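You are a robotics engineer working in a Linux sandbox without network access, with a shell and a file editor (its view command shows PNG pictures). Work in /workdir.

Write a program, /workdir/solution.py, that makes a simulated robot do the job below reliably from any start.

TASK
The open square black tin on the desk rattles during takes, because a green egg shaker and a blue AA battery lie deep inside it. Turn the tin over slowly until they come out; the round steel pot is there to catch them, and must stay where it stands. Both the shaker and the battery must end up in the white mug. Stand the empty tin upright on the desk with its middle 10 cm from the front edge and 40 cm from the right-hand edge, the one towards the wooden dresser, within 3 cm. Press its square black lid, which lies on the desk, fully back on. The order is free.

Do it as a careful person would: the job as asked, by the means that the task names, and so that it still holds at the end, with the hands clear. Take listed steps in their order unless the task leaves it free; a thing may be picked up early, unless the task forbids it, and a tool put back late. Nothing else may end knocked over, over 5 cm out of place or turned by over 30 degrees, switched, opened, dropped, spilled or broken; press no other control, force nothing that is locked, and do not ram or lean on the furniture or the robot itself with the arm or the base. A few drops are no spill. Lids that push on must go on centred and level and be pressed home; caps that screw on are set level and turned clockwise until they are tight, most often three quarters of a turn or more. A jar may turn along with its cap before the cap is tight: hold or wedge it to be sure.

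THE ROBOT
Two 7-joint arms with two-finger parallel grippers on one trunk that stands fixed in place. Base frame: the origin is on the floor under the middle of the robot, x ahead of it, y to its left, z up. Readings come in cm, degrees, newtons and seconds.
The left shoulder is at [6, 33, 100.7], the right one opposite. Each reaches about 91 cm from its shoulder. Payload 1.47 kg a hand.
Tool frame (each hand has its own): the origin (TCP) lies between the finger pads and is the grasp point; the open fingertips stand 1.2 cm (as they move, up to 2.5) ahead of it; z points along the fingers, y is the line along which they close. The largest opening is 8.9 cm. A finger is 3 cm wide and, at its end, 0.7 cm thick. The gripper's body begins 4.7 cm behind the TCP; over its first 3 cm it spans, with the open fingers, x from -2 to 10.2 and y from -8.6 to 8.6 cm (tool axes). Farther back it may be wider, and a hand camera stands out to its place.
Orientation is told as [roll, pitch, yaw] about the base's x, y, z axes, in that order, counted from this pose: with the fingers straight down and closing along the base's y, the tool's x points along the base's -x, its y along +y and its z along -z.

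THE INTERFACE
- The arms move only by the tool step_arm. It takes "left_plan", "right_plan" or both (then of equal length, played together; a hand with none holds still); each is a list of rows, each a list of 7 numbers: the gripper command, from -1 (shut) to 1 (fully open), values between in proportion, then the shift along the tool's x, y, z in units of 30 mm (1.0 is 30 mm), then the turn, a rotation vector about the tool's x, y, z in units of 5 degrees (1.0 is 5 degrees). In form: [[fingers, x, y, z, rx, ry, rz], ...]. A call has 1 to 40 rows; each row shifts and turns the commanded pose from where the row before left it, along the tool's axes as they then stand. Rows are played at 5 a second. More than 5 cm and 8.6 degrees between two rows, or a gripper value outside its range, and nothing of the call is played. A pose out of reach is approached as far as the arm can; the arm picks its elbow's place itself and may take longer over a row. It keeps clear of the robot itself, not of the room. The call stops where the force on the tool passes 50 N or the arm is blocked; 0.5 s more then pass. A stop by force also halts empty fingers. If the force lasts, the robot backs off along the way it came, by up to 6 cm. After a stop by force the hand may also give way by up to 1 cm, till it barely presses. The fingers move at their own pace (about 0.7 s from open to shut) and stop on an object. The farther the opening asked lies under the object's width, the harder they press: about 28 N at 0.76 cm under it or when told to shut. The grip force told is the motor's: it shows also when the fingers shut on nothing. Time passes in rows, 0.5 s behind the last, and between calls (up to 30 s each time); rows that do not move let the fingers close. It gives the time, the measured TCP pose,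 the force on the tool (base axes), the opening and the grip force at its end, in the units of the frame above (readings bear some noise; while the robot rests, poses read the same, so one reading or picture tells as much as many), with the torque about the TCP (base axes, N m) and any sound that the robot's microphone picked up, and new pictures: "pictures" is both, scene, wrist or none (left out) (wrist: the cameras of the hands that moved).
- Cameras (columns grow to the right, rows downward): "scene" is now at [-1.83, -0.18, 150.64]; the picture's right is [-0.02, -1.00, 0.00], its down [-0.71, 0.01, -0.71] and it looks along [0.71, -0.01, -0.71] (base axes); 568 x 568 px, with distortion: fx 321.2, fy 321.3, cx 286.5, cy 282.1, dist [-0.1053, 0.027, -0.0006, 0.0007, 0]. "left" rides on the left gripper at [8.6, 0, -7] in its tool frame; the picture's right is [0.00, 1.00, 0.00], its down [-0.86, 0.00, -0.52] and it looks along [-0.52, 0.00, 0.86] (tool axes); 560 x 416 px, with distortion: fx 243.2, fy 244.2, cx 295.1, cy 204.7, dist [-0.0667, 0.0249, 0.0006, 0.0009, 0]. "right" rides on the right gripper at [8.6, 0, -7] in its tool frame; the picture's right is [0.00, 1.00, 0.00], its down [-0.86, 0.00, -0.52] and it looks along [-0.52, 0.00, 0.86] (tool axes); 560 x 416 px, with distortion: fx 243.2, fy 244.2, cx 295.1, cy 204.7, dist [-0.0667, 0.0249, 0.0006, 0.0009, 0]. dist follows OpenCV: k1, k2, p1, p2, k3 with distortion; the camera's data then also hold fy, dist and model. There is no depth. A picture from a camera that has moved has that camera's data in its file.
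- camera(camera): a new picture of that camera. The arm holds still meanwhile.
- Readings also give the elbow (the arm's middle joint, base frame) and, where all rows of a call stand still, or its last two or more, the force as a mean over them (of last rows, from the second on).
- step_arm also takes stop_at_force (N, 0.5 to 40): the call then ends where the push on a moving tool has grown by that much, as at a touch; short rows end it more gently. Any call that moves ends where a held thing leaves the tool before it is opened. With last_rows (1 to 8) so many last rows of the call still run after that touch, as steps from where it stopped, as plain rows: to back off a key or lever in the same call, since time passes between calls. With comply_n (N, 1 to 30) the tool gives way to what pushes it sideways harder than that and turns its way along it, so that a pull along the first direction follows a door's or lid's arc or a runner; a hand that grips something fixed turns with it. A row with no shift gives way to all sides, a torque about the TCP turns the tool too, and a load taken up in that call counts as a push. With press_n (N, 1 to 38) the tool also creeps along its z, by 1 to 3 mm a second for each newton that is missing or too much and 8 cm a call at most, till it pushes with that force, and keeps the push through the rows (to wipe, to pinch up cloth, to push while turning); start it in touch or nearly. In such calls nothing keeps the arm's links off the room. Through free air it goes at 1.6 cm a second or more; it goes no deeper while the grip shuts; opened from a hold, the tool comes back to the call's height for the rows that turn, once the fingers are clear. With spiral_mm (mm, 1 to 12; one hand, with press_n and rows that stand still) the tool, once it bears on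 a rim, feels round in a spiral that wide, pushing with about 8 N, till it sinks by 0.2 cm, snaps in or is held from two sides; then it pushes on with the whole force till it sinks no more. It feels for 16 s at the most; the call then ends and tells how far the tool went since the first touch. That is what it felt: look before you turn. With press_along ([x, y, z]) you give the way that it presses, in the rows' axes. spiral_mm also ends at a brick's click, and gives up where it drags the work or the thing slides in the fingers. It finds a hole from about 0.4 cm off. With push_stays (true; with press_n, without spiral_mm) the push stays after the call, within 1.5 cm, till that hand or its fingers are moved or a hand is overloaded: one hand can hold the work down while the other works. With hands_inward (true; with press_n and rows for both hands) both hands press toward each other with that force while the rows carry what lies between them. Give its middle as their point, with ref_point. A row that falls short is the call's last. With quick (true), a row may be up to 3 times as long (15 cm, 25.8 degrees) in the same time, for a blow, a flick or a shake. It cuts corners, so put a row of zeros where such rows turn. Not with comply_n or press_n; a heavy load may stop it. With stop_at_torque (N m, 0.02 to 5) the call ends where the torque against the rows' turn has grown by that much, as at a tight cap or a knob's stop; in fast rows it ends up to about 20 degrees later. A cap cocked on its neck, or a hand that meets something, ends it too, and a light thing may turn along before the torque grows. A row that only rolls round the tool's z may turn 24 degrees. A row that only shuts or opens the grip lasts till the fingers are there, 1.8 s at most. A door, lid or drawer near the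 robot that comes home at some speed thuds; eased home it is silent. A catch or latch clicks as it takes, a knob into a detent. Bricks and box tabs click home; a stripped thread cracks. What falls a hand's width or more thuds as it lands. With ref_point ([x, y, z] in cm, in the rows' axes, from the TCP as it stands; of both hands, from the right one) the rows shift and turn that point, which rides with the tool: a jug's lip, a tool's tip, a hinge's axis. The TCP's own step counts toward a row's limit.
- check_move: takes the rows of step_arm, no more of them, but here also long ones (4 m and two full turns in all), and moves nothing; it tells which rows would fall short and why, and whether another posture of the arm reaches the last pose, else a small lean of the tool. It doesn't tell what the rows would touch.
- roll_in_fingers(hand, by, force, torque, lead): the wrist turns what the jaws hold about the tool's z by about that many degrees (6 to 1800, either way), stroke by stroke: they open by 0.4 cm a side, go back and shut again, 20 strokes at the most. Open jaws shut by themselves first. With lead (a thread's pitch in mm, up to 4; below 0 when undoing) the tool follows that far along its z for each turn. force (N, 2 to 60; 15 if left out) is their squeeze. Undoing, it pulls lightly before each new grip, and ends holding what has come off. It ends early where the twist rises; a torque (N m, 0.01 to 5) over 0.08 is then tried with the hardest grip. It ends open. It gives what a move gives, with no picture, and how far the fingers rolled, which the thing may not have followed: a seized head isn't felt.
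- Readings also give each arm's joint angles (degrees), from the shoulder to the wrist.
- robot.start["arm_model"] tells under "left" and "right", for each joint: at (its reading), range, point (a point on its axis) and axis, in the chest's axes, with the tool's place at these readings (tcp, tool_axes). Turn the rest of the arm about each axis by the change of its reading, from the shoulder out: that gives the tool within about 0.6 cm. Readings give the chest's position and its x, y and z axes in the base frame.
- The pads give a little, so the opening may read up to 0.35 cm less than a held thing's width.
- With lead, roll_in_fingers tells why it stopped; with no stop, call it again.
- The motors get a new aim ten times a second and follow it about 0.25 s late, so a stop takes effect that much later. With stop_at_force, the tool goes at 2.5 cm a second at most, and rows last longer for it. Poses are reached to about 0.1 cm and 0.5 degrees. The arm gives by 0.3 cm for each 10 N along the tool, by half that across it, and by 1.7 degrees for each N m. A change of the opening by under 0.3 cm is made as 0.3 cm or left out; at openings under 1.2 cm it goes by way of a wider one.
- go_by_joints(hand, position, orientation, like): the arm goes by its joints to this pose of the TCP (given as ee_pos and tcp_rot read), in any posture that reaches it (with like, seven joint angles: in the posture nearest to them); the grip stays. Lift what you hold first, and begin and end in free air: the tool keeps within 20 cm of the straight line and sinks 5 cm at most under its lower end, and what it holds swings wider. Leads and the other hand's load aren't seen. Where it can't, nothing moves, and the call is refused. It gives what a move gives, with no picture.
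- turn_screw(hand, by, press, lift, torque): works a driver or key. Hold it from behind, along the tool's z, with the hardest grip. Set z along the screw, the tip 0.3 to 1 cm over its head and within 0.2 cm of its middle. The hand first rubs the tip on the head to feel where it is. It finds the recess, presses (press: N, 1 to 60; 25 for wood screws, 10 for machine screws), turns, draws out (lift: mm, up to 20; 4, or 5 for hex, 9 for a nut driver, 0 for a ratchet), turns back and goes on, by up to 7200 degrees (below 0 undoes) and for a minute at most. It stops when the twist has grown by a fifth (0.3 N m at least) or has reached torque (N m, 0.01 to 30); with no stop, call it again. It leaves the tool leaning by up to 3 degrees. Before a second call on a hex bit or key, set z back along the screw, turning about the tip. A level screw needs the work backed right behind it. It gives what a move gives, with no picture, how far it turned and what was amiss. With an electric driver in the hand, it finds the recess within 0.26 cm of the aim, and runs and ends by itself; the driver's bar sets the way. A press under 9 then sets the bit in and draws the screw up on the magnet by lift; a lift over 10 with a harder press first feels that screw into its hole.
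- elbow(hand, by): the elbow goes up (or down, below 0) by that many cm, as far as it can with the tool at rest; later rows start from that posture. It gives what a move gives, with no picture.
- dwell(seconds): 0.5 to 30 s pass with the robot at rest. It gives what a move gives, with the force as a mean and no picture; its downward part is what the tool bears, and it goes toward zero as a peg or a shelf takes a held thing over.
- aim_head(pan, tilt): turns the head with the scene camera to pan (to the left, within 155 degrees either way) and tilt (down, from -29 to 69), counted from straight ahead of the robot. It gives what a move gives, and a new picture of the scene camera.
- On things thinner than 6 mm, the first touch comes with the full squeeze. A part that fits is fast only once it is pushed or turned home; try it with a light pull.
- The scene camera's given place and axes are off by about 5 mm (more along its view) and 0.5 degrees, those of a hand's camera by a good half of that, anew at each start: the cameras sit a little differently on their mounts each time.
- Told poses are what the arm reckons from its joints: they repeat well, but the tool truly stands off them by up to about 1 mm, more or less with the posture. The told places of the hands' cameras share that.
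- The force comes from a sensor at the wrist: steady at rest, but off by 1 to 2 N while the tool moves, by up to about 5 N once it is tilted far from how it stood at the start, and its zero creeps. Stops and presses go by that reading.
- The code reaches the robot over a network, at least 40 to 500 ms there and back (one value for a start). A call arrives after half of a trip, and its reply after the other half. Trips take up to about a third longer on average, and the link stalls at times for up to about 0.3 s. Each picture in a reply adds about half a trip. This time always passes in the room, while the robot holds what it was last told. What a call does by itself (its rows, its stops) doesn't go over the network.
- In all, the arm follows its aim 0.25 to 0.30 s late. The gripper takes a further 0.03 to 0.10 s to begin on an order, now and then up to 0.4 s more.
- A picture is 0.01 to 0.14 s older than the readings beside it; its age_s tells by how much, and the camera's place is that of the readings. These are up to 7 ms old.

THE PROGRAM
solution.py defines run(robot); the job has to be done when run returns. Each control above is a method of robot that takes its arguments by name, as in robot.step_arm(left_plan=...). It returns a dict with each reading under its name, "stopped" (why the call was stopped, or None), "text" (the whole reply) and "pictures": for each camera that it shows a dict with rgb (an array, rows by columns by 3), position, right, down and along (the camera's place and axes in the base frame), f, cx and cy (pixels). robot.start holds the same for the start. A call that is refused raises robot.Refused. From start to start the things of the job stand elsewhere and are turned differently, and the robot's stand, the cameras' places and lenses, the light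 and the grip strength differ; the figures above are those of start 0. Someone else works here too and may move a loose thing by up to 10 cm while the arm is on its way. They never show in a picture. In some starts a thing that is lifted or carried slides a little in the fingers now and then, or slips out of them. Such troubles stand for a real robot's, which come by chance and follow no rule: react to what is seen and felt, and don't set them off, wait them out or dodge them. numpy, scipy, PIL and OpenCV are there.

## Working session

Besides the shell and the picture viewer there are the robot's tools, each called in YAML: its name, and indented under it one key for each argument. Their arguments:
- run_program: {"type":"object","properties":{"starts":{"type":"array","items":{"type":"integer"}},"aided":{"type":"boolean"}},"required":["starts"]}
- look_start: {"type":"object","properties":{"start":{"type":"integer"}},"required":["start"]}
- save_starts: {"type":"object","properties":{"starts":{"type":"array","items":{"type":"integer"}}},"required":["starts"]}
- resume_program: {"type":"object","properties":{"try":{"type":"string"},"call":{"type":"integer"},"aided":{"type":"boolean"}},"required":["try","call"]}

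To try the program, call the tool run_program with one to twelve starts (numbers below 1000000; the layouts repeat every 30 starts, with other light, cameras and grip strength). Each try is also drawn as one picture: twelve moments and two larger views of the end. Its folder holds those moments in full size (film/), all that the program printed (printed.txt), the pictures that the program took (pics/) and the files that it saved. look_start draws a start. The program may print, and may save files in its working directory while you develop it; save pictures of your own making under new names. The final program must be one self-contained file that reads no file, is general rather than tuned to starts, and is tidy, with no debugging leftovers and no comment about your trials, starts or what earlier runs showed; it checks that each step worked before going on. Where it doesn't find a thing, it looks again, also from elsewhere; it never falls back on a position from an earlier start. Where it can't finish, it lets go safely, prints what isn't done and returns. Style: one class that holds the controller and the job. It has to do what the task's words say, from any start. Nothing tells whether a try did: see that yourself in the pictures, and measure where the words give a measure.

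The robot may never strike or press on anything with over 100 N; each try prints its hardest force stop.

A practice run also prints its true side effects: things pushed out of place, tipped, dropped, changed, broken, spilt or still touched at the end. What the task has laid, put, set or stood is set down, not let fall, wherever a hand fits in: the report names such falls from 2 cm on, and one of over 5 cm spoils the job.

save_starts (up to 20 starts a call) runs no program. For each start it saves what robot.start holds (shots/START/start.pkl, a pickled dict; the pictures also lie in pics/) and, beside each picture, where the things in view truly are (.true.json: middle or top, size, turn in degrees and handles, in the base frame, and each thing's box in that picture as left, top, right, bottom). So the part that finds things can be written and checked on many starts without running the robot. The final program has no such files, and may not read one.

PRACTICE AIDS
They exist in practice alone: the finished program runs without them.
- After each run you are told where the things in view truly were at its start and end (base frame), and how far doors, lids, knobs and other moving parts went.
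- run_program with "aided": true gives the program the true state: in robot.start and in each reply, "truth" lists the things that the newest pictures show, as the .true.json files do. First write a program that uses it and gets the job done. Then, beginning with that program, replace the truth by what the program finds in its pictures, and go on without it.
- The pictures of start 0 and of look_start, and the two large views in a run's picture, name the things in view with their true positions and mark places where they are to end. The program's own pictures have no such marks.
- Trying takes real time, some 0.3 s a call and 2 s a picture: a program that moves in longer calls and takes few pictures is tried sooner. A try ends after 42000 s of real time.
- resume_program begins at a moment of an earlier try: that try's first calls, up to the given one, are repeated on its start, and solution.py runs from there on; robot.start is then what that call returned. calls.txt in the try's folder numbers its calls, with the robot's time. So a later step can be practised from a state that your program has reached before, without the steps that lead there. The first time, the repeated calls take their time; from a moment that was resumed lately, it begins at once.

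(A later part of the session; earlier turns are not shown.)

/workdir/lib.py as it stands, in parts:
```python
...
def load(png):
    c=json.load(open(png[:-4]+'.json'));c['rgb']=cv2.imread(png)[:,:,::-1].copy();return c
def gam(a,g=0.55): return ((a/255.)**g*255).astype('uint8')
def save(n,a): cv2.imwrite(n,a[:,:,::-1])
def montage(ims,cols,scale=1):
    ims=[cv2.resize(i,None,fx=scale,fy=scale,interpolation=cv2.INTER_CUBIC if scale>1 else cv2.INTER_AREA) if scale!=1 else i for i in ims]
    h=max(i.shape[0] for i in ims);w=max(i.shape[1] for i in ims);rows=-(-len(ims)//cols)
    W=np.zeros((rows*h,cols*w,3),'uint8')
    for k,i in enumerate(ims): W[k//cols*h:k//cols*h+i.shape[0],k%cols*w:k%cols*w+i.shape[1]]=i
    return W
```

```bash
cd /workdir && ls && cat lib.py && cat base.py && cat plan.py && cat e1.py
```

```text
base.py
e1.py
lib.py
pics
plan.py
runs
shots
solution.py
start0
tmp
import numpy as np, pickle, json, cv2
from scipy.spatial.transform import Rotation as Rot
DOWN=np.diag([-1.,1.,-1.])
def rpy2R(rpy): return Rot.from_euler('xyz',rpy,degrees=True).as_matrix()@DOWN
def R2rpy(R): return Rot.from_matrix(R@DOWN).as_euler('xyz',degrees=True)
def rot(axis,deg):
    if isinstance(axis,str): axis=np.eye(3)['xyz'.index(axis)]
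    a=np.asarray(axis,float); return Rot.from_rotvec(a/np.linalg.norm(a)*np.radians(deg)).as_matrix()
class Arm:
    def __init__(s,m,chest=(0,0,100.7)):
        s.q0=np.array(m['at']); s.rng=np.array(m['range']); s.pt=np.array(m['point'])+chest; s.ax=np.array(m['axis']); s.tcp=np.array(m['tcp'])+chest; s.R=np.array(m['tool_axes']).T
    def fk(s,q):
        R=np.eye(3); t=np.zeros(3); P=[];A=[]
        for i in range(7):
            P.append(R@s.pt[i]+t); A.append(R@s.ax[i])
            r=rot(s.ax[i],q[i]-s.q0[i])
            t=t+R@(s.pt[i]-r@s.pt[i]); R=R@r
        return R@s.tcp+t,R@s.R,np.array(P),np.array(A)
    def ik(s,p,R,q,it=100):
        q=np.array(q,float)
        for _ in range(it):
            pp,RR,P,A=s.fk(q)
            e=np.r_[p-pp,20*Rot.from_matrix(R@RR.T).as_rotvec()]
            if np.linalg.norm(e)<0.01: break
            J=np.r_[np.cross(A,pp-P).T,20*A.T]
            dq=J.T@np.linalg.solve(J@J.T+4*np.eye(6),e)
            dq=np.degrees(dq); dq*=min(1,15/np.abs(dq).max())
            q=np.clip(q+dq,s.rng[:,0]+2,s.rng[:,1]-2)
        return q,np.linalg.norm(e)
def proj(cam,P):
    P=np.asarray(P,float)-np.array(cam['position'])
    x=P@np.array(cam['right']);y=P@np.array(cam['down']);z=P@np.array(cam['along'])
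    x=x/z;y=y/z;k1,k2,p1,p2,k3=cam['dist'];r=x*x+y*y;d=1+k1*r+k2*r*r+k3*r**3
    return np.stack([cam['f']*(x*d+2*p1*x*y+p2*(r+2*x*x))+cam['cx'],cam['fy']*(y*d+p1*(r+2*y*y)+2*p2*x*y)+cam['cy']],-1)
def ray(cam,uv):
    K=np.array([[cam['f'],0,cam['cx']],[0,cam['fy'],cam['cy']],[0,0,1]])
    n=cv2.undistortPointsIter(np.array(uv,float).reshape(-1,1,2),K,np.array(cam['dist'],float),None,None,(3,30,1e-6)).reshape(-1,2)
    return n[:,:1]*np.array(cam['right'])+n[:,1:]*np.array(cam['down'])+np.array(cam['along'])
def onz(cam,uv,z):
    d=ray(cam,uv);c=np.array(cam['position']);return c+d*((z-c[2])/d[:,2:])
def tri(obs):
    A=np.zeros((3,3));b=np.zeros(3)
    for cam,uv in obs:
        d=ray(cam,[uv])[0];d/=np.linalg.norm(d);M=np.eye(3)-np.outer(d,d);A+=M;b+=M@np.array(cam['position'])
    return np.linalg.solve(A,b)
def load(png):
    c=json.load(open(png[:-4]+'.json'));c['rgb']=cv2.imread(png)[:,:,::-1].copy();return c
def gam(a,g=0.55): return ((a/255.)**g*255).astype('uint8')
def save(n,a): cv2.imwrite(n,a[:,:,::-1])
def montage(ims,cols,scale=1):
    ims=[cv2.resize(i,None,fx=scale,fy=scale,interpolation=cv2.INTER_CUBIC if scale>1 else cv2.INTER_AREA) if scale!=1 else i for i in ims]
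    h=max(i.shape[0] for i in ims);w=max(i.shape[1] for i in ims);rows=-(-len(ims)//cols)
    W=np.zeros((rows*h,cols*w,3),'uint8')
    for k,i in enumerate(ims): W[k//cols*h:k//cols*h+i.shape[0],k%cols*w:k%cols*w+i.shape[1]]=i
    return W
import numpy as np, cv2, pickle
from scipy.spatial.transform import Rotation as Rot
np.set_printoptions(precision=2,suppress=True,linewidth=200)
DOWN=np.diag([-1.,1.,-1.])
def rot(axis,deg):
    if isinstance(axis,str): axis=np.eye(3)['xyz'.index(axis)]
    a=np.asarray(axis,float); return Rot.from_rotvec(a/np.linalg.norm(a)*np.radians(deg)).as_matrix()
class B:
    def __init__(s,robot):
        s.robot=robot; s.r=robot.start; s.gap={h:s.r[h+'_finger_gap'] for h in('left','right')}
    def pose(s,h):
        return np.array(s.r[h+'_ee_pos'],float),Rot.from_euler('xyz',s.r[h+'_tcp_rot'],degrees=True).as_matrix()@DOWN
    def rows(s,h,way,step=3.,turn=7.):
        p,R=s.pose(h); out=[]; g=float(np.clip(s.gap[h]/8.9*2-1,-1,1))
        for p1,R1 in way:
            p1=np.asarray(p1,float); w=Rot.from_matrix(R.T@R1).as_rotvec()
            n=max(1,int(np.ceil(max(np.linalg.norm(p1-p)/step,np.degrees(np.linalg.norm(w))/turn))))
            d=(p1-p)/n; dR=Rot.from_rotvec(w/n).as_matrix()
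            for i in range(n):
                out.append([g,*(R.T@d/3),*(np.degrees(w/n)/5)]); R=R@dR
            p=p1
        return [[float(v) for v in r] for r in out]
    def go(s,h,*way,step=3.,turn=7.,**kw):
        rows=s.rows(h,way,step,turn)
        for i in range(0,len(rows),40):
            s.r=s.robot.step_arm(**{h+'_plan':rows[i:i+40]},**kw)
            if s.r['stopped']: break
        p,R=s.pose(h)
        print('go',h,'err',p-way[-1][0],np.degrees(Rot.from_matrix(R@way[-1][1].T).as_rotvec()),'F',s.r[h+'_force'],'q',s.r[h+'_joint angles'],'el',s.r[h+'_elbow'],s.r['stopped'])
        return s.r
    def grip(s,h,gap):
        s.gap[h]=gap; g=float(np.clip(gap/8.9*2-1,-1,1))
        s.r=s.robot.step_arm(**{h+'_plan':[[g,0,0,0,0,0,0]]})
        print('grip',h,gap,s.r[h+'_finger_gap'],s.r[h+'_grasp_force'])
    def cam(s,c):
        r=s.robot.camera(camera=c); return r['pictures'][c]
    def truth(s,r=None):
        return {t['name']:t for t in (r or s.r).get('truth',[])}
GAPS=[0,1.4,3,4.3,6,7.4,8.9]
def tip_z(g): return float(np.interp(g,GAPS,[2.46,2.5,2.5,2.38,2.15,1.8,1.25]))
def hand_points(g):
    u=g/2; t=tip_z(g); j=t-4.55
    I=lambda v: np.interp(g,GAPS,v)
    kink=(I([3.1,4.0,4.7,5.35,6.1,6.9,7.7]),I([-3.05,-3.0,-3.15,-3.4,-3.7,-4.15,-4.75]))
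    low=(I([5.0,5.6,6.3,6.95,7.5,8.1,8.6]),I([-3.45,-3.7,-3.95,-4.35,-4.85,-5.5,-6.3]))
    out=(I([5.2,5.88,6.6,7.15,7.75,8.2,8.65]),I([-3.85,-4.15,-4.55,-4.9,-5.4,-6.0,-6.7]))
    top=(I([5.0,5.35,5.45,5.5,5.5,5.5,5.5]),I([-5.0,-5.3,-6.0,-6.8,-7.4,-8.0,-8.4]))
    lines=[([(u,t-3.9),(u,t),(u+.7,t),(u+.7,t-3.9)],1.5),([(u+1.35,t-.9),(u+1.35,j+.6)],1.1),([(u+1.5,j+.55),(u+1.85,j)],1.5),([(u+1.7,j+.4),kink,low,out,top],0.65)]
    P=[]
    for pts,w in lines:
        for a,b in zip(pts,pts[1:]):
            n=int(np.hypot(a[0]-b[0],a[1]-b[1])/0.25)+2
            for y,z in np.linspace(a,b,n):
                P+=[(sx*w,sy*y,z) for sx in(-1,1) for sy in(-1,1)]
    a=np.linspace(0,2*np.pi,32,endpoint=False); c,s=np.sign(np.cos(a))*abs(np.cos(a))**.5,np.sign(np.sin(a))*abs(np.sin(a))**.5
    for z in np.arange(-4.5,-15,-.5):
        hx=np.interp(-z,[4.5,5.2,13],[1.8,2.3,3.2]); hy=np.interp(-z,[4.5,5,5.6,10,14],[4.2,4.9,5.25,5.1,4.6])
        P+=list(zip(hx*c,hy*s,z+0*a))
    P+=[(x,y,z) for x,z in((6.6,-7),(9,-4.7),(10.2,-7),(5,-9)) for y in(-1.6,1.6)]
    P+=[(x,y,z) for x in(-5.5,-3.3) for y in(-1.7,1.7) for z in(-7.5,-11.8)]
    return np.array(P)
def pot_clear(P,pot):
    r=np.hypot(P[...,0]-pot[0],P[...,1]-pot[1]); z=P[...,2]
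    a=5.9-r; h=z-83.6
    wall=np.where((a>0)&(h>0),np.hypot(a,h),np.maximum(a,h))
    return wall.min(-1),(z-76.35).min(-1)
def plan_grasp(c,yaw,gap,pot,bite_max,slides=(0,),margin=0.05):
    H=hand_points(gap); t=tip_z(gap); best=None
    Z=rot('z',yaw)
    for roll in range(-30,31,3):
      for pitch in range(-20,21,5):
        R=Z@rot('x',roll)@rot('y',pitch)@DOWN; Q=H@R.T
        for sl in slides:
          bites=np.arange(bite_max,-1.5,-0.1)
          ps=c+Z[:,0]*sl+np.outer(bites-t,R[:,2])
          w,f=pot_clear(ps[:,None]+Q,pot)
          ok=np.nonzero((w>=margin)&(f>=0))[0]
          if len(ok):
            k=ok[0]; s=bites[k]+0.5*min(w[k],0.4)-0.003*abs(roll)-0.004*abs(pitch)-0.05*abs(sl)
            if best is None or s>best[0]: best=(s,ps[k],R,roll,pitch,sl,round(bites[k],2),round(w[k],2),round(f[k],2))
    return best
DATA=[]; T={}
def show(b,cam,tag):
    r=b.robot.camera(camera=cam); t=b.truth(r)
    for n in ('tea tin','egg shaker','aa cell','cleaning tank','lid','mug'):
        if n in t:
            if n in T and n not in('egg shaker','aa cell') and np.linalg.norm(np.subtract(T[n]['centre'],t[n]['centre']))>0.6 and not (n=='tea tin' and tag.startswith('held')): print('MOVED',n,T[n]['centre'],T[n]['yaw'],'->',t[n]['centre'],t[n]['yaw'],t[n]['tilt'],'at',tag)
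            if not (n=='tea tin' and tag.startswith('held')): T[n]=t[n]
    DATA.append(dict(tag=tag,cam=r['pictures'][cam],name=cam,pose=b.pose(cam) if cam!='scene' else None,truth={**T,**t}))
    return t
def C(n): return np.array(T[n]['centre'])
def Y(a): return rot('z',a)@DOWN
def go(b,h,*w,**k):
    r=b.go(h,*w,**k); p,R=b.pose(h); e=np.linalg.norm(p-w[-1][0]); a=np.degrees(Rot.from_matrix(R@w[-1][1].T).magnitude())
    if (r['stopped'] and 'stop_at_force' not in k) or ((e>0.4 or a>1.2) and not r['stopped']): print('ODD',h,w[-1][0],round(e,2),round(a,1),r['stopped'],r[h+'_joint angles'])
    for l in r['text'].split('\n'):
        if l.startswith('heard'): print(l)
    global EL
    if h=='right': EL=min(EL,r['right_elbow'][1]) if r['right_elbow'][0]>20 else EL
    return r
EL=0
def run(robot):
    try: job(robot)
    finally: pickle.dump(DATA,open('data.pkl','wb'))
def job(robot):
    b=B(robot); T.update(b.truth())
    go(b,'left',([50,24,108],DOWN)); show(b,'left','survey')
    go(b,'right',([52,-14,108],DOWN)); show(b,'right','survey')
    t=C('tea tin')
    go(b,'right',([t[0]-2,t[1],95],Y(-10))); show(b,'right','tin0')
    t=C('tea tin')
    go(b,'right',([t[0]-1,t[1],95],Y(-90))); show(b,'right','tin90')
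    go(b,'right',([t[0]-1,t[1],95],Y(-180))); show(b,'right','tin180')
    go(b,'right',([t[0]-8,t[1],96],Y(-180))); show(b,'right','tinover')
    R=Y(180); Rg=rot('y',-78)@R; tin=C('tea tin')
    go(b,'right',([tin[0]-12,tin[1],95],rot('y',-40)@R),([tin[0]-8,tin[1],85],Rg)); show(b,'right','front')
    tin=C('tea tin'); pot=C('cleaning tank')
    pg=np.array([tin[0]-0.8,tin[1],83.5])
    go(b,'right',([tin[0]-7,tin[1],84.5],Rg))
    r=go(b,'right',(pg,Rg),step=1,stop_at_force=4); print('q',r['right_joint angles'],r['stopped']); show(b,'right','in')
    b.grip('right',0); print('gap',b.r['right_finger_gap'],b.r['right_grasp_force'])
    lip=np.array([tin[0],tin[1]+3.7,87.3]); off=pg-lip
    r=go(b,'right',(pg+[0,0,2],Rg),step=1); t=show(b,'right','held'); pot=C('cleaning tank')
    print('F',r['right_force'], t['tea tin']['centre']-b.pose('right')[0],t['tea tin']['tilt'])
    def at(th,y,z): 
        Q=rot('x',-th); return np.array([pot[0],pot[1]+y,z])+Q@off,Q@Rg
    go(b,'right',(pg+[0,0,8],Rg),at(15,-8,95),at(35,-5.5,93),at(60,-3,89),step=1.5,turn=4); t=show(b,'right','held60')
    r=go(b,'right',at(75,-2.5,87.3),at(90,-2.5,86),at(105,-2.5,85.2),at(120,-2.5,84.6),step=1,turn=1.2); t=show(b,'right','held120')
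    print('F',r['right_force'],[(n,t[n]['centre']) for n in('egg shaker','aa cell') if n in t])
    r=go(b,'right',at(135,-2.5,84.6),at(150,-2.5,84.6),step=1,turn=2.5)
    go(b,'right',at(150,-2.5,87),at(90,-4,90),at(45,-6,94),at(15,-8,95),(pg+[0,0,8],Rg),(pg+[0,0,2],Rg),step=1.5,turn=5); t=show(b,'right','held2')
    print('F',b.r['right_force'], t['tea tin']['centre']-b.pose('right')[0],t['tea tin']['tilt'])
    go(b,'right',(pg-[0,0,1],Rg),step=0.3,stop_at_force=4)
    b.grip('right',8.9)
    go(b,'right',([tin[0]-8,tin[1],85],Rg),([tin[0]-12,tin[1],96],rot('y',-40)@R),([tin[0]-4,tin[1]-6,96],R)); show(b,'right','lidfar')
    l=C('lid') if 'lid' in T else tin+[1,-12,0]
    go(b,'right',([l[0],l[1],91],Y(-270))); show(b,'right','lid270'); l=C('lid')
    go(b,'right',([l[0],l[1],82],Y(-270))); show(b,'right','lid270near')
    go(b,'right',([l[0],l[1],91],Y(-270)),([l[0],l[1],91],Y(-180))); show(b,'right','lid180')
    go(b,'right',([l[0]-5,l[1],96],Y(-180)),([45,-18,104],Y(-180)))
    pot=C('cleaning tank')
    go(b,'left',([pot[0],pot[1],93],Y(5))); show(b,'left','pot0'); pot=C('cleaning tank')
    go(b,'left',([pot[0],pot[1],93],Y(90))); show(b,'left','pot90')
    go(b,'left',([pot[0],pot[1],93],Y(180))); show(b,'left','pot180')
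    go(b,'left',([pot[0]-7,pot[1],92],Y(180))); t=show(b,'left','potover')
    print('IN POT',[(n,np.round(t[n]['centre']-pot*[1,1,0],1),t[n]['yaw'],t[n]['tilt']) for n in('egg shaker','aa cell') if n in t])
    m=C('mug'); go(b,'left',([m[0],m[1],94],Y(180))); show(b,'left','mug180')
    print('elbow y',EL)
```

```bash
cd /workdir && ls runs runs/010_start1 runs/010_start1/pics | head -120; cat tmp/g.py; cat tmp/k2.py
```

```text
runs:
003_start0
004_start2
005_start0
006_start0
007_start0
008_start0
009_start0
010_start1
010_start19
010_start2
010_start4

runs/010_start1:
calls.txt
data.pkl
film
film.png
pics
printed.txt
solution.py

runs/010_start1/pics:
000_left.json
000_left.png
000_right.json
000_right.png
000_scene.json
000_scene.png
002_left.json
002_left.png
004_right.json
004_right.png
007_right.json
007_right.png
009_right.json
009_right.png
012_right.json
012_right.png
014_right.json
014_right.png
016_right.json
016_right.png
020_right.json
020_right.png
024_right.json
024_right.png
027_right.json
027_right.png
031_right.json
031_right.png
036_right.json
036_right.png
043_right.json
043_right.png
046_right.json
046_right.png
048_right.json
048_right.png
051_right.json
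051_right.png
055_left.json
055_left.png
057_left.json
057_left.png
060_left.json
060_left.png
062_left.json
062_left.png
064_left.json
064_left.png
import sys; sys.path.insert(0,'/workdir')
from lib import *
def top(c,ctr,z,half=8,S=40):
    a,b=np.meshgrid(np.arange(-half*S,half*S)/S,np.arange(-half*S,half*S)/S)
    P=np.stack([ctr[0]-b,ctr[1]-a,0*a+z],-1)
    uv=proj(c,P).astype('float32')
    im=gam(cv2.remap(c['rgb'],uv[...,0],uv[...,1],cv2.INTER_CUBIC),0.7).copy()
    for i in range(-half,half):
        for j in range(-half,half):
            cv2.circle(im,((i+half)*S,(j+half)*S),1,(255,255,0) if i*j else (255,0,0),-1)
    return im
if __name__=='__main__':
  c=load('runs/005_start0/pics/039_left.png'); m=load('runs/003_start0/pics/021_left.png'); t=load('runs/003_start0/pics/005_right.png'); l=load('runs/003_start0/pics/012_right.png')
  save('tmp/a.png',montage([top(c,(64.5,6.5),76.35,7),top(c,(64.5,6.5),83.6,7),top(m,(61.3,33.05),85.5,7),top(m,(61.3,33.05),76.7,7),top(t,(67,-12),87.3,7),top(l,(68,-24),77.8,7)],3))
import sys; sys.path.insert(0,'/workdir')
from lib import *
from scipy.spatial.transform import Slerp
np.set_printoptions(precision=1,suppress=True,linewidth=200)
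d=pickle.load(open('shots/0/start.pkl','rb'))
A=Arm(d['arm_model']['right'])
def track(q,way,W=np.ones(7)):
    q=np.array(q,float); p,R=A.fk(q)[:2]; out=[]
    for p1,R1 in way:
        w=Rot.from_matrix(R1@R.T).as_rotvec(); n=int(max(np.linalg.norm(p1-p)/1.,np.degrees(np.linalg.norm(w))/2.5))+1
        for i in range(1,n+1):
            pt=p+(p1-p)*i/n; Rt=Rot.from_rotvec(w*i/n).as_matrix()@R
            for _ in range(3):
                pp,RR,P,Ax=A.fk(q)
                e=np.r_[pt-pp,20*Rot.from_matrix(Rt@RR.T).as_rotvec()]
                J=np.r_[np.cross(Ax,pp-P).T,20*Ax.T]
                q+=np.degrees(J.T@np.linalg.solve(J@J.T+0.5*np.eye(6),e))
        p,R=np.array(p1),R1; out.append(q.copy())
    return out
def Y(a): return rot('z',a)@DOWN
if __name__=='__main__':
  R=Y(180); Rg=rot('y',-78)@R; tin=np.array([67,-12,0.]); pot=[64.5,6.4]
  pg=np.array([tin[0]-0.8,tin[1],83.5]); off=pg-[67,-8.3,87.3]
  def at(th,y,z): 
    Q=rot('x',-th); return np.array([pot[0],pot[1]+y,z])+Q@off,Q@Rg
  for q in track([49.8,20.3,-18.4,122.8,-134.8,44.2,158.7],[at(30,-6,94),at(60,-3,89),at(75,-2.5,87.5),at(90,-2.5,86.3),at(120,-2.5,84.6),at(150,-2.5,84.4)]): print(q)
  print('obs 75: 63.6 37.5 -21.5 109.1 -109.8 59.9 77.6; 150: 72.4 51.4 -27.8 100.2 -111.5 68 11.3')
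  for q in track(d['right_joint angles'],[(np.array([48,-10,108.]),Y(-90)),(np.array([53,-12,102.]),Y(-179.9)),(np.array([57,-12,93.]),rot('y',-45)@R),(np.array([59,-12,85.]),Rg),(pg,Rg)]): print(q)
  print('obs 55.2 0 -26.5 98.3 -0.1 81.5 -61 | 51 8.3 -29.1 99.4 4.3 73.6 21 | 50.3 3.6 -29.6 131.7 -79.7 13.2 95.5 | 59.5 24.6 -27.1 134.8 -140.8 53.5 174.3 | 50.1 34.8 -23.8 120.2 -144.5 48 175.7')
```

```bash
cd /workdir && cat > tmp/v1.py <<'E'
import sys; sys.path.insert(0,'/workdir')
from lib import *
D=pickle.load(open(sys.argv[1],'rb'))
ims=[]
for d in D:
    im=gam(d['cam']['rgb'],0.65).copy(); cv2.putText(im,d['tag'],(5,20),0,0.7,(255,255,0),2); ims.append(im)
save('tmp/a.png',montage(ims[:12],4,0.85)); save('tmp/b.png',montage(ims[12:],4,0.85))
print(len(D),[d['tag'] for d in D])
E
python tmp/v1.py runs/010_start4/data.pkl
```

```text
21 ['survey', 'survey', 'tin0', 'tin90', 'tin180', 'tinover', 'front', 'in', 'held', 'held60', 'held120', 'held2', 'lidfar', 'lid270', 'lid270near', 'lid180', 'pot0', 'pot90', 'pot180', 'potover', 'mug180']
```

View /workdir/tmp/a.png

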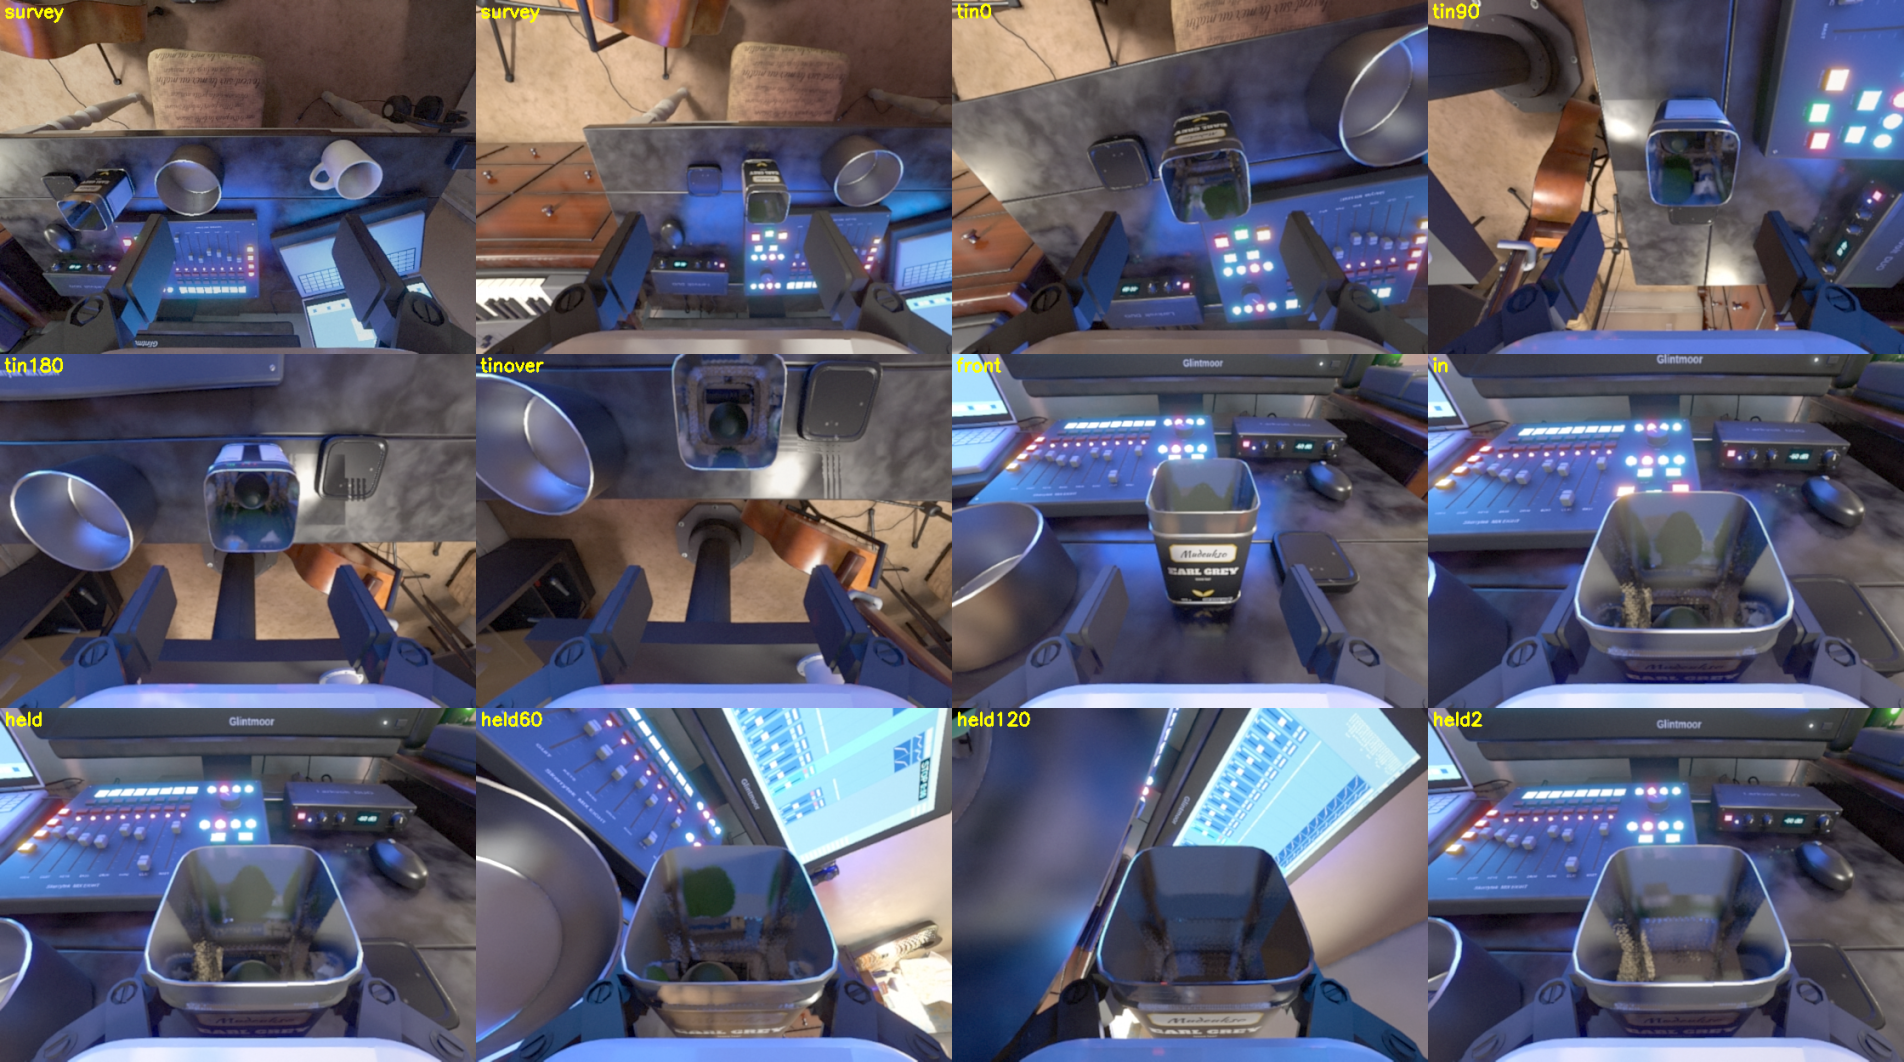

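View /workdir/tmp/b.png

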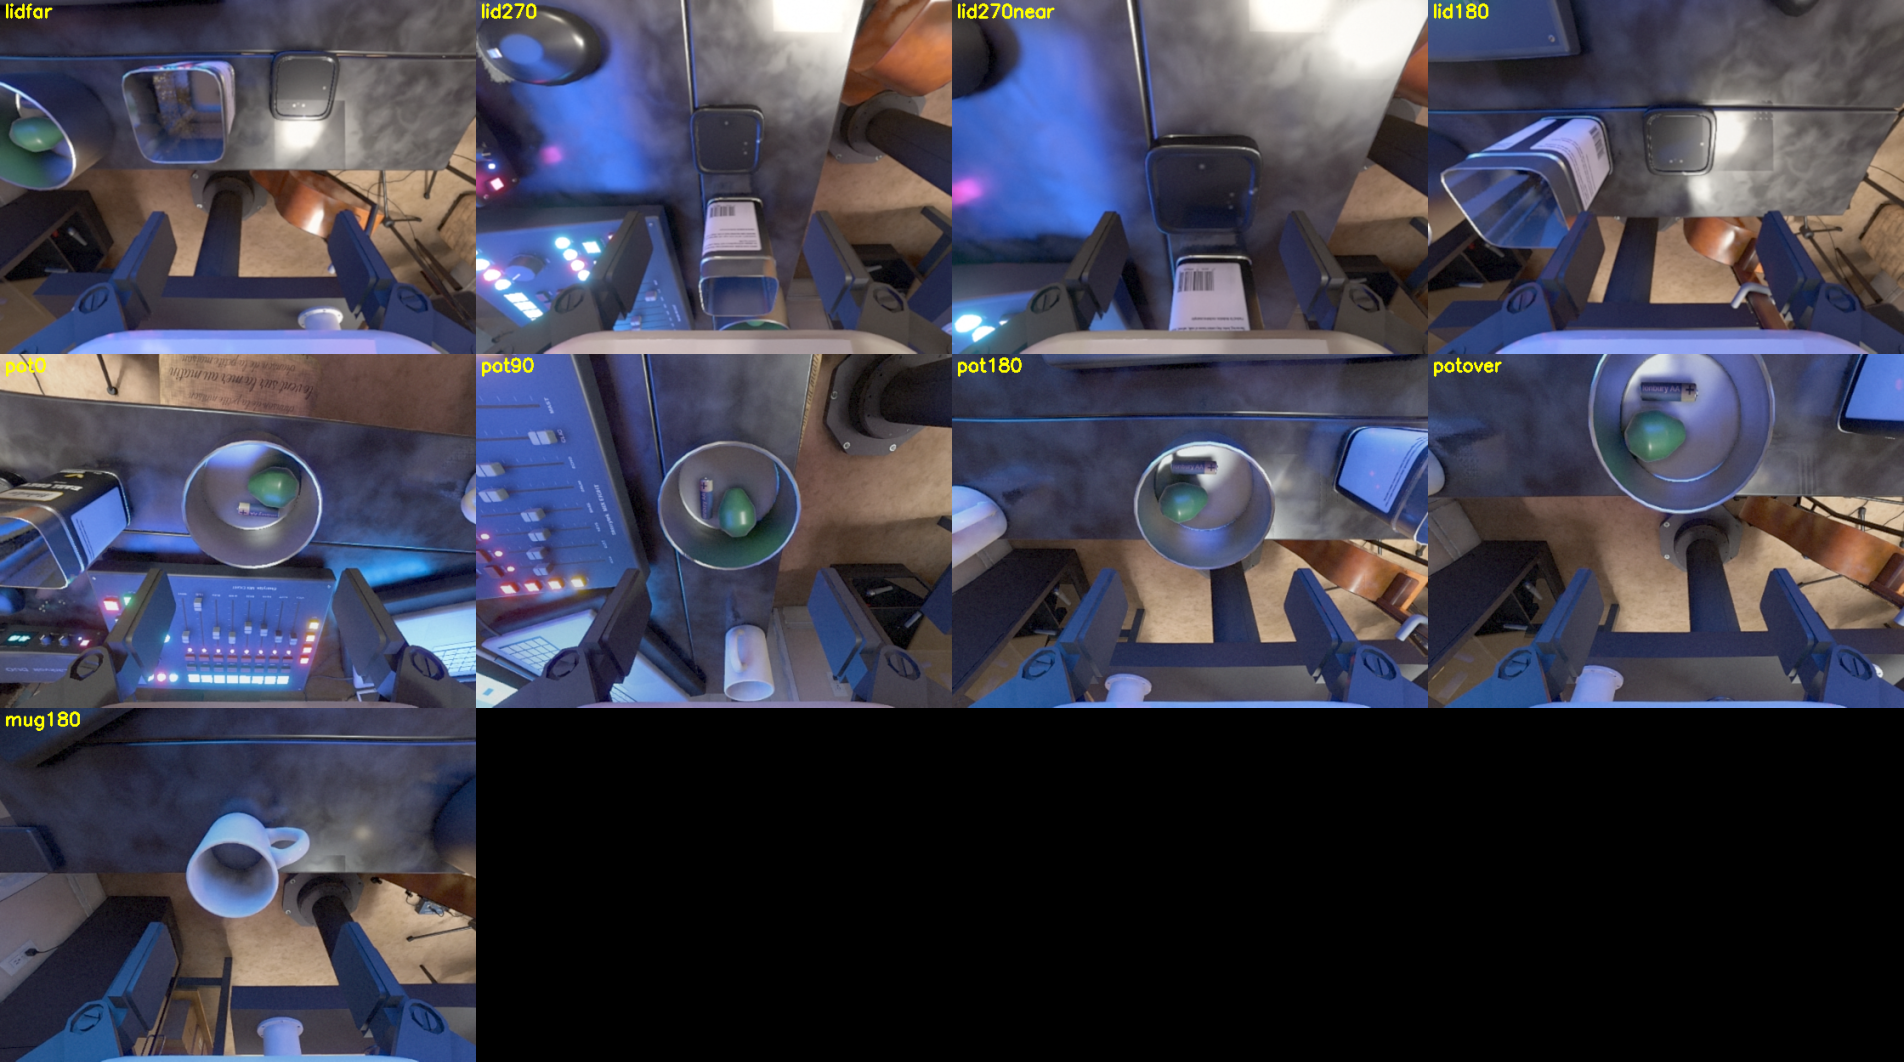

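```bash
cd /workdir && cat > tmp/s1.py <<'E'
import sys,glob,json; sys.path.insert(0,'/workdir')
from lib import *
S={}
for k in range(30):
    for f in glob.glob(f'shots/{k}/pics/*scene*.true.json'):
        T=json.load(open(f))
        if isinstance(T,dict): T=T.get('things',T)
        for t in T:
            if t['name'] in('tea tin','lid','cleaning tank','mug','egg shaker','aa cell'): S.setdefault(t['name'],set()).add(tuple(t.get('size',[]))+(t.get('centre',t.get('top'))[2],))
for n in S: print(n,S[n])
D=pickle.load(open('runs/010_start4/data.pkl','rb'))
print(D[-1]['truth'].keys()); print(D[-1]['truth']['mug']); print(D[-1]['truth']['egg shaker']); print(D[-1]['truth']['aa cell']);print(D[-1]['cam'].keys())
for n in D[1]['truth']:
    if 'desk' in n or 'table' in n: print(D[1]['truth'][n])
E
python tmp/s1.py; cat runs/010_start4/calls.txt | head -20
```

```text
tea tin {(7.4, 7.4, 11.3, 81.6)}
cleaning tank {(12.4, 12.3, 7.6, 79.8)}
mug {(11.6, 7.8, 9.5, 80.7)}
lid {(8.2, 8.2, 1.8, 76.9)}
dict_keys(['tea tin', 'cleaning tank', 'desk top', 'mug', 'acoustic guitar a string tuning peg', 'acoustic guitar low e tuning peg', 'acoustic guitar d string tuning peg', 'acoustic guitar b string tuning peg', 'acoustic guitar high e tuning peg', 'acoustic guitar g string tuning peg', 'lid', 'egg shaker', 'aa cell', 'laptop space bar', 'laptop cooling pad', 'laptop', 'desk pull-out board'])
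{'name': 'mug', 'centre': [61.2, 40.7, 80.7], 'size': [11.6, 7.8, 9.5], 'yaw': -69.0, 'tilt': 0, 'foot_top_z': [76.0, 85.5], 'handles': [[63.1, 35.7, 81.5]]}
{'name': 'egg shaker', 'centre': [63.0, 14.4, 78.3], 'size': [4.3, 4.3, 5.4], 'yaw': 23.0, 'tilt': 115, 'foot_top_z': [74.5, 82.2]}
{'name': 'aa cell', 'centre': [66.5, 13.2, 77.1], 'size': [5.0, 1.4, 1.4], 'yaw': -91.0, 'tilt': 13, 'foot_top_z': [76.3, 77.9]}
dict_keys(['position', 'right', 'down', 'along', 'f', 'cx', 'cy', 'fy', 'dist', 'model', 'age_s', 'rgb'])
{'name': 'desk top', 'top': [64.5, 13.5, 76.0], 'size': [104.0, 14.0], 'yaw': -90.0}
1 2.2 s step_arm
2 2.4 s camera
3 4.6 s step_arm
4 4.9 s camera
5 7.2 s step_arm
6 7.4 s camera
7 10.7 s step_arm
8 10.9 s camera
9 14.3 s step_arm
10 14.6 s camera
11 16.0 s step_arm
12 16.2 s camera
13 19.5 s step_arm
14 19.7 s camera
15 20.8 s step_arm
16 24.0 s step_arm
17 24.3 s camera
18 26.1 s step_arm
19 27.2 s step_arm
20 27.4 s camera
```

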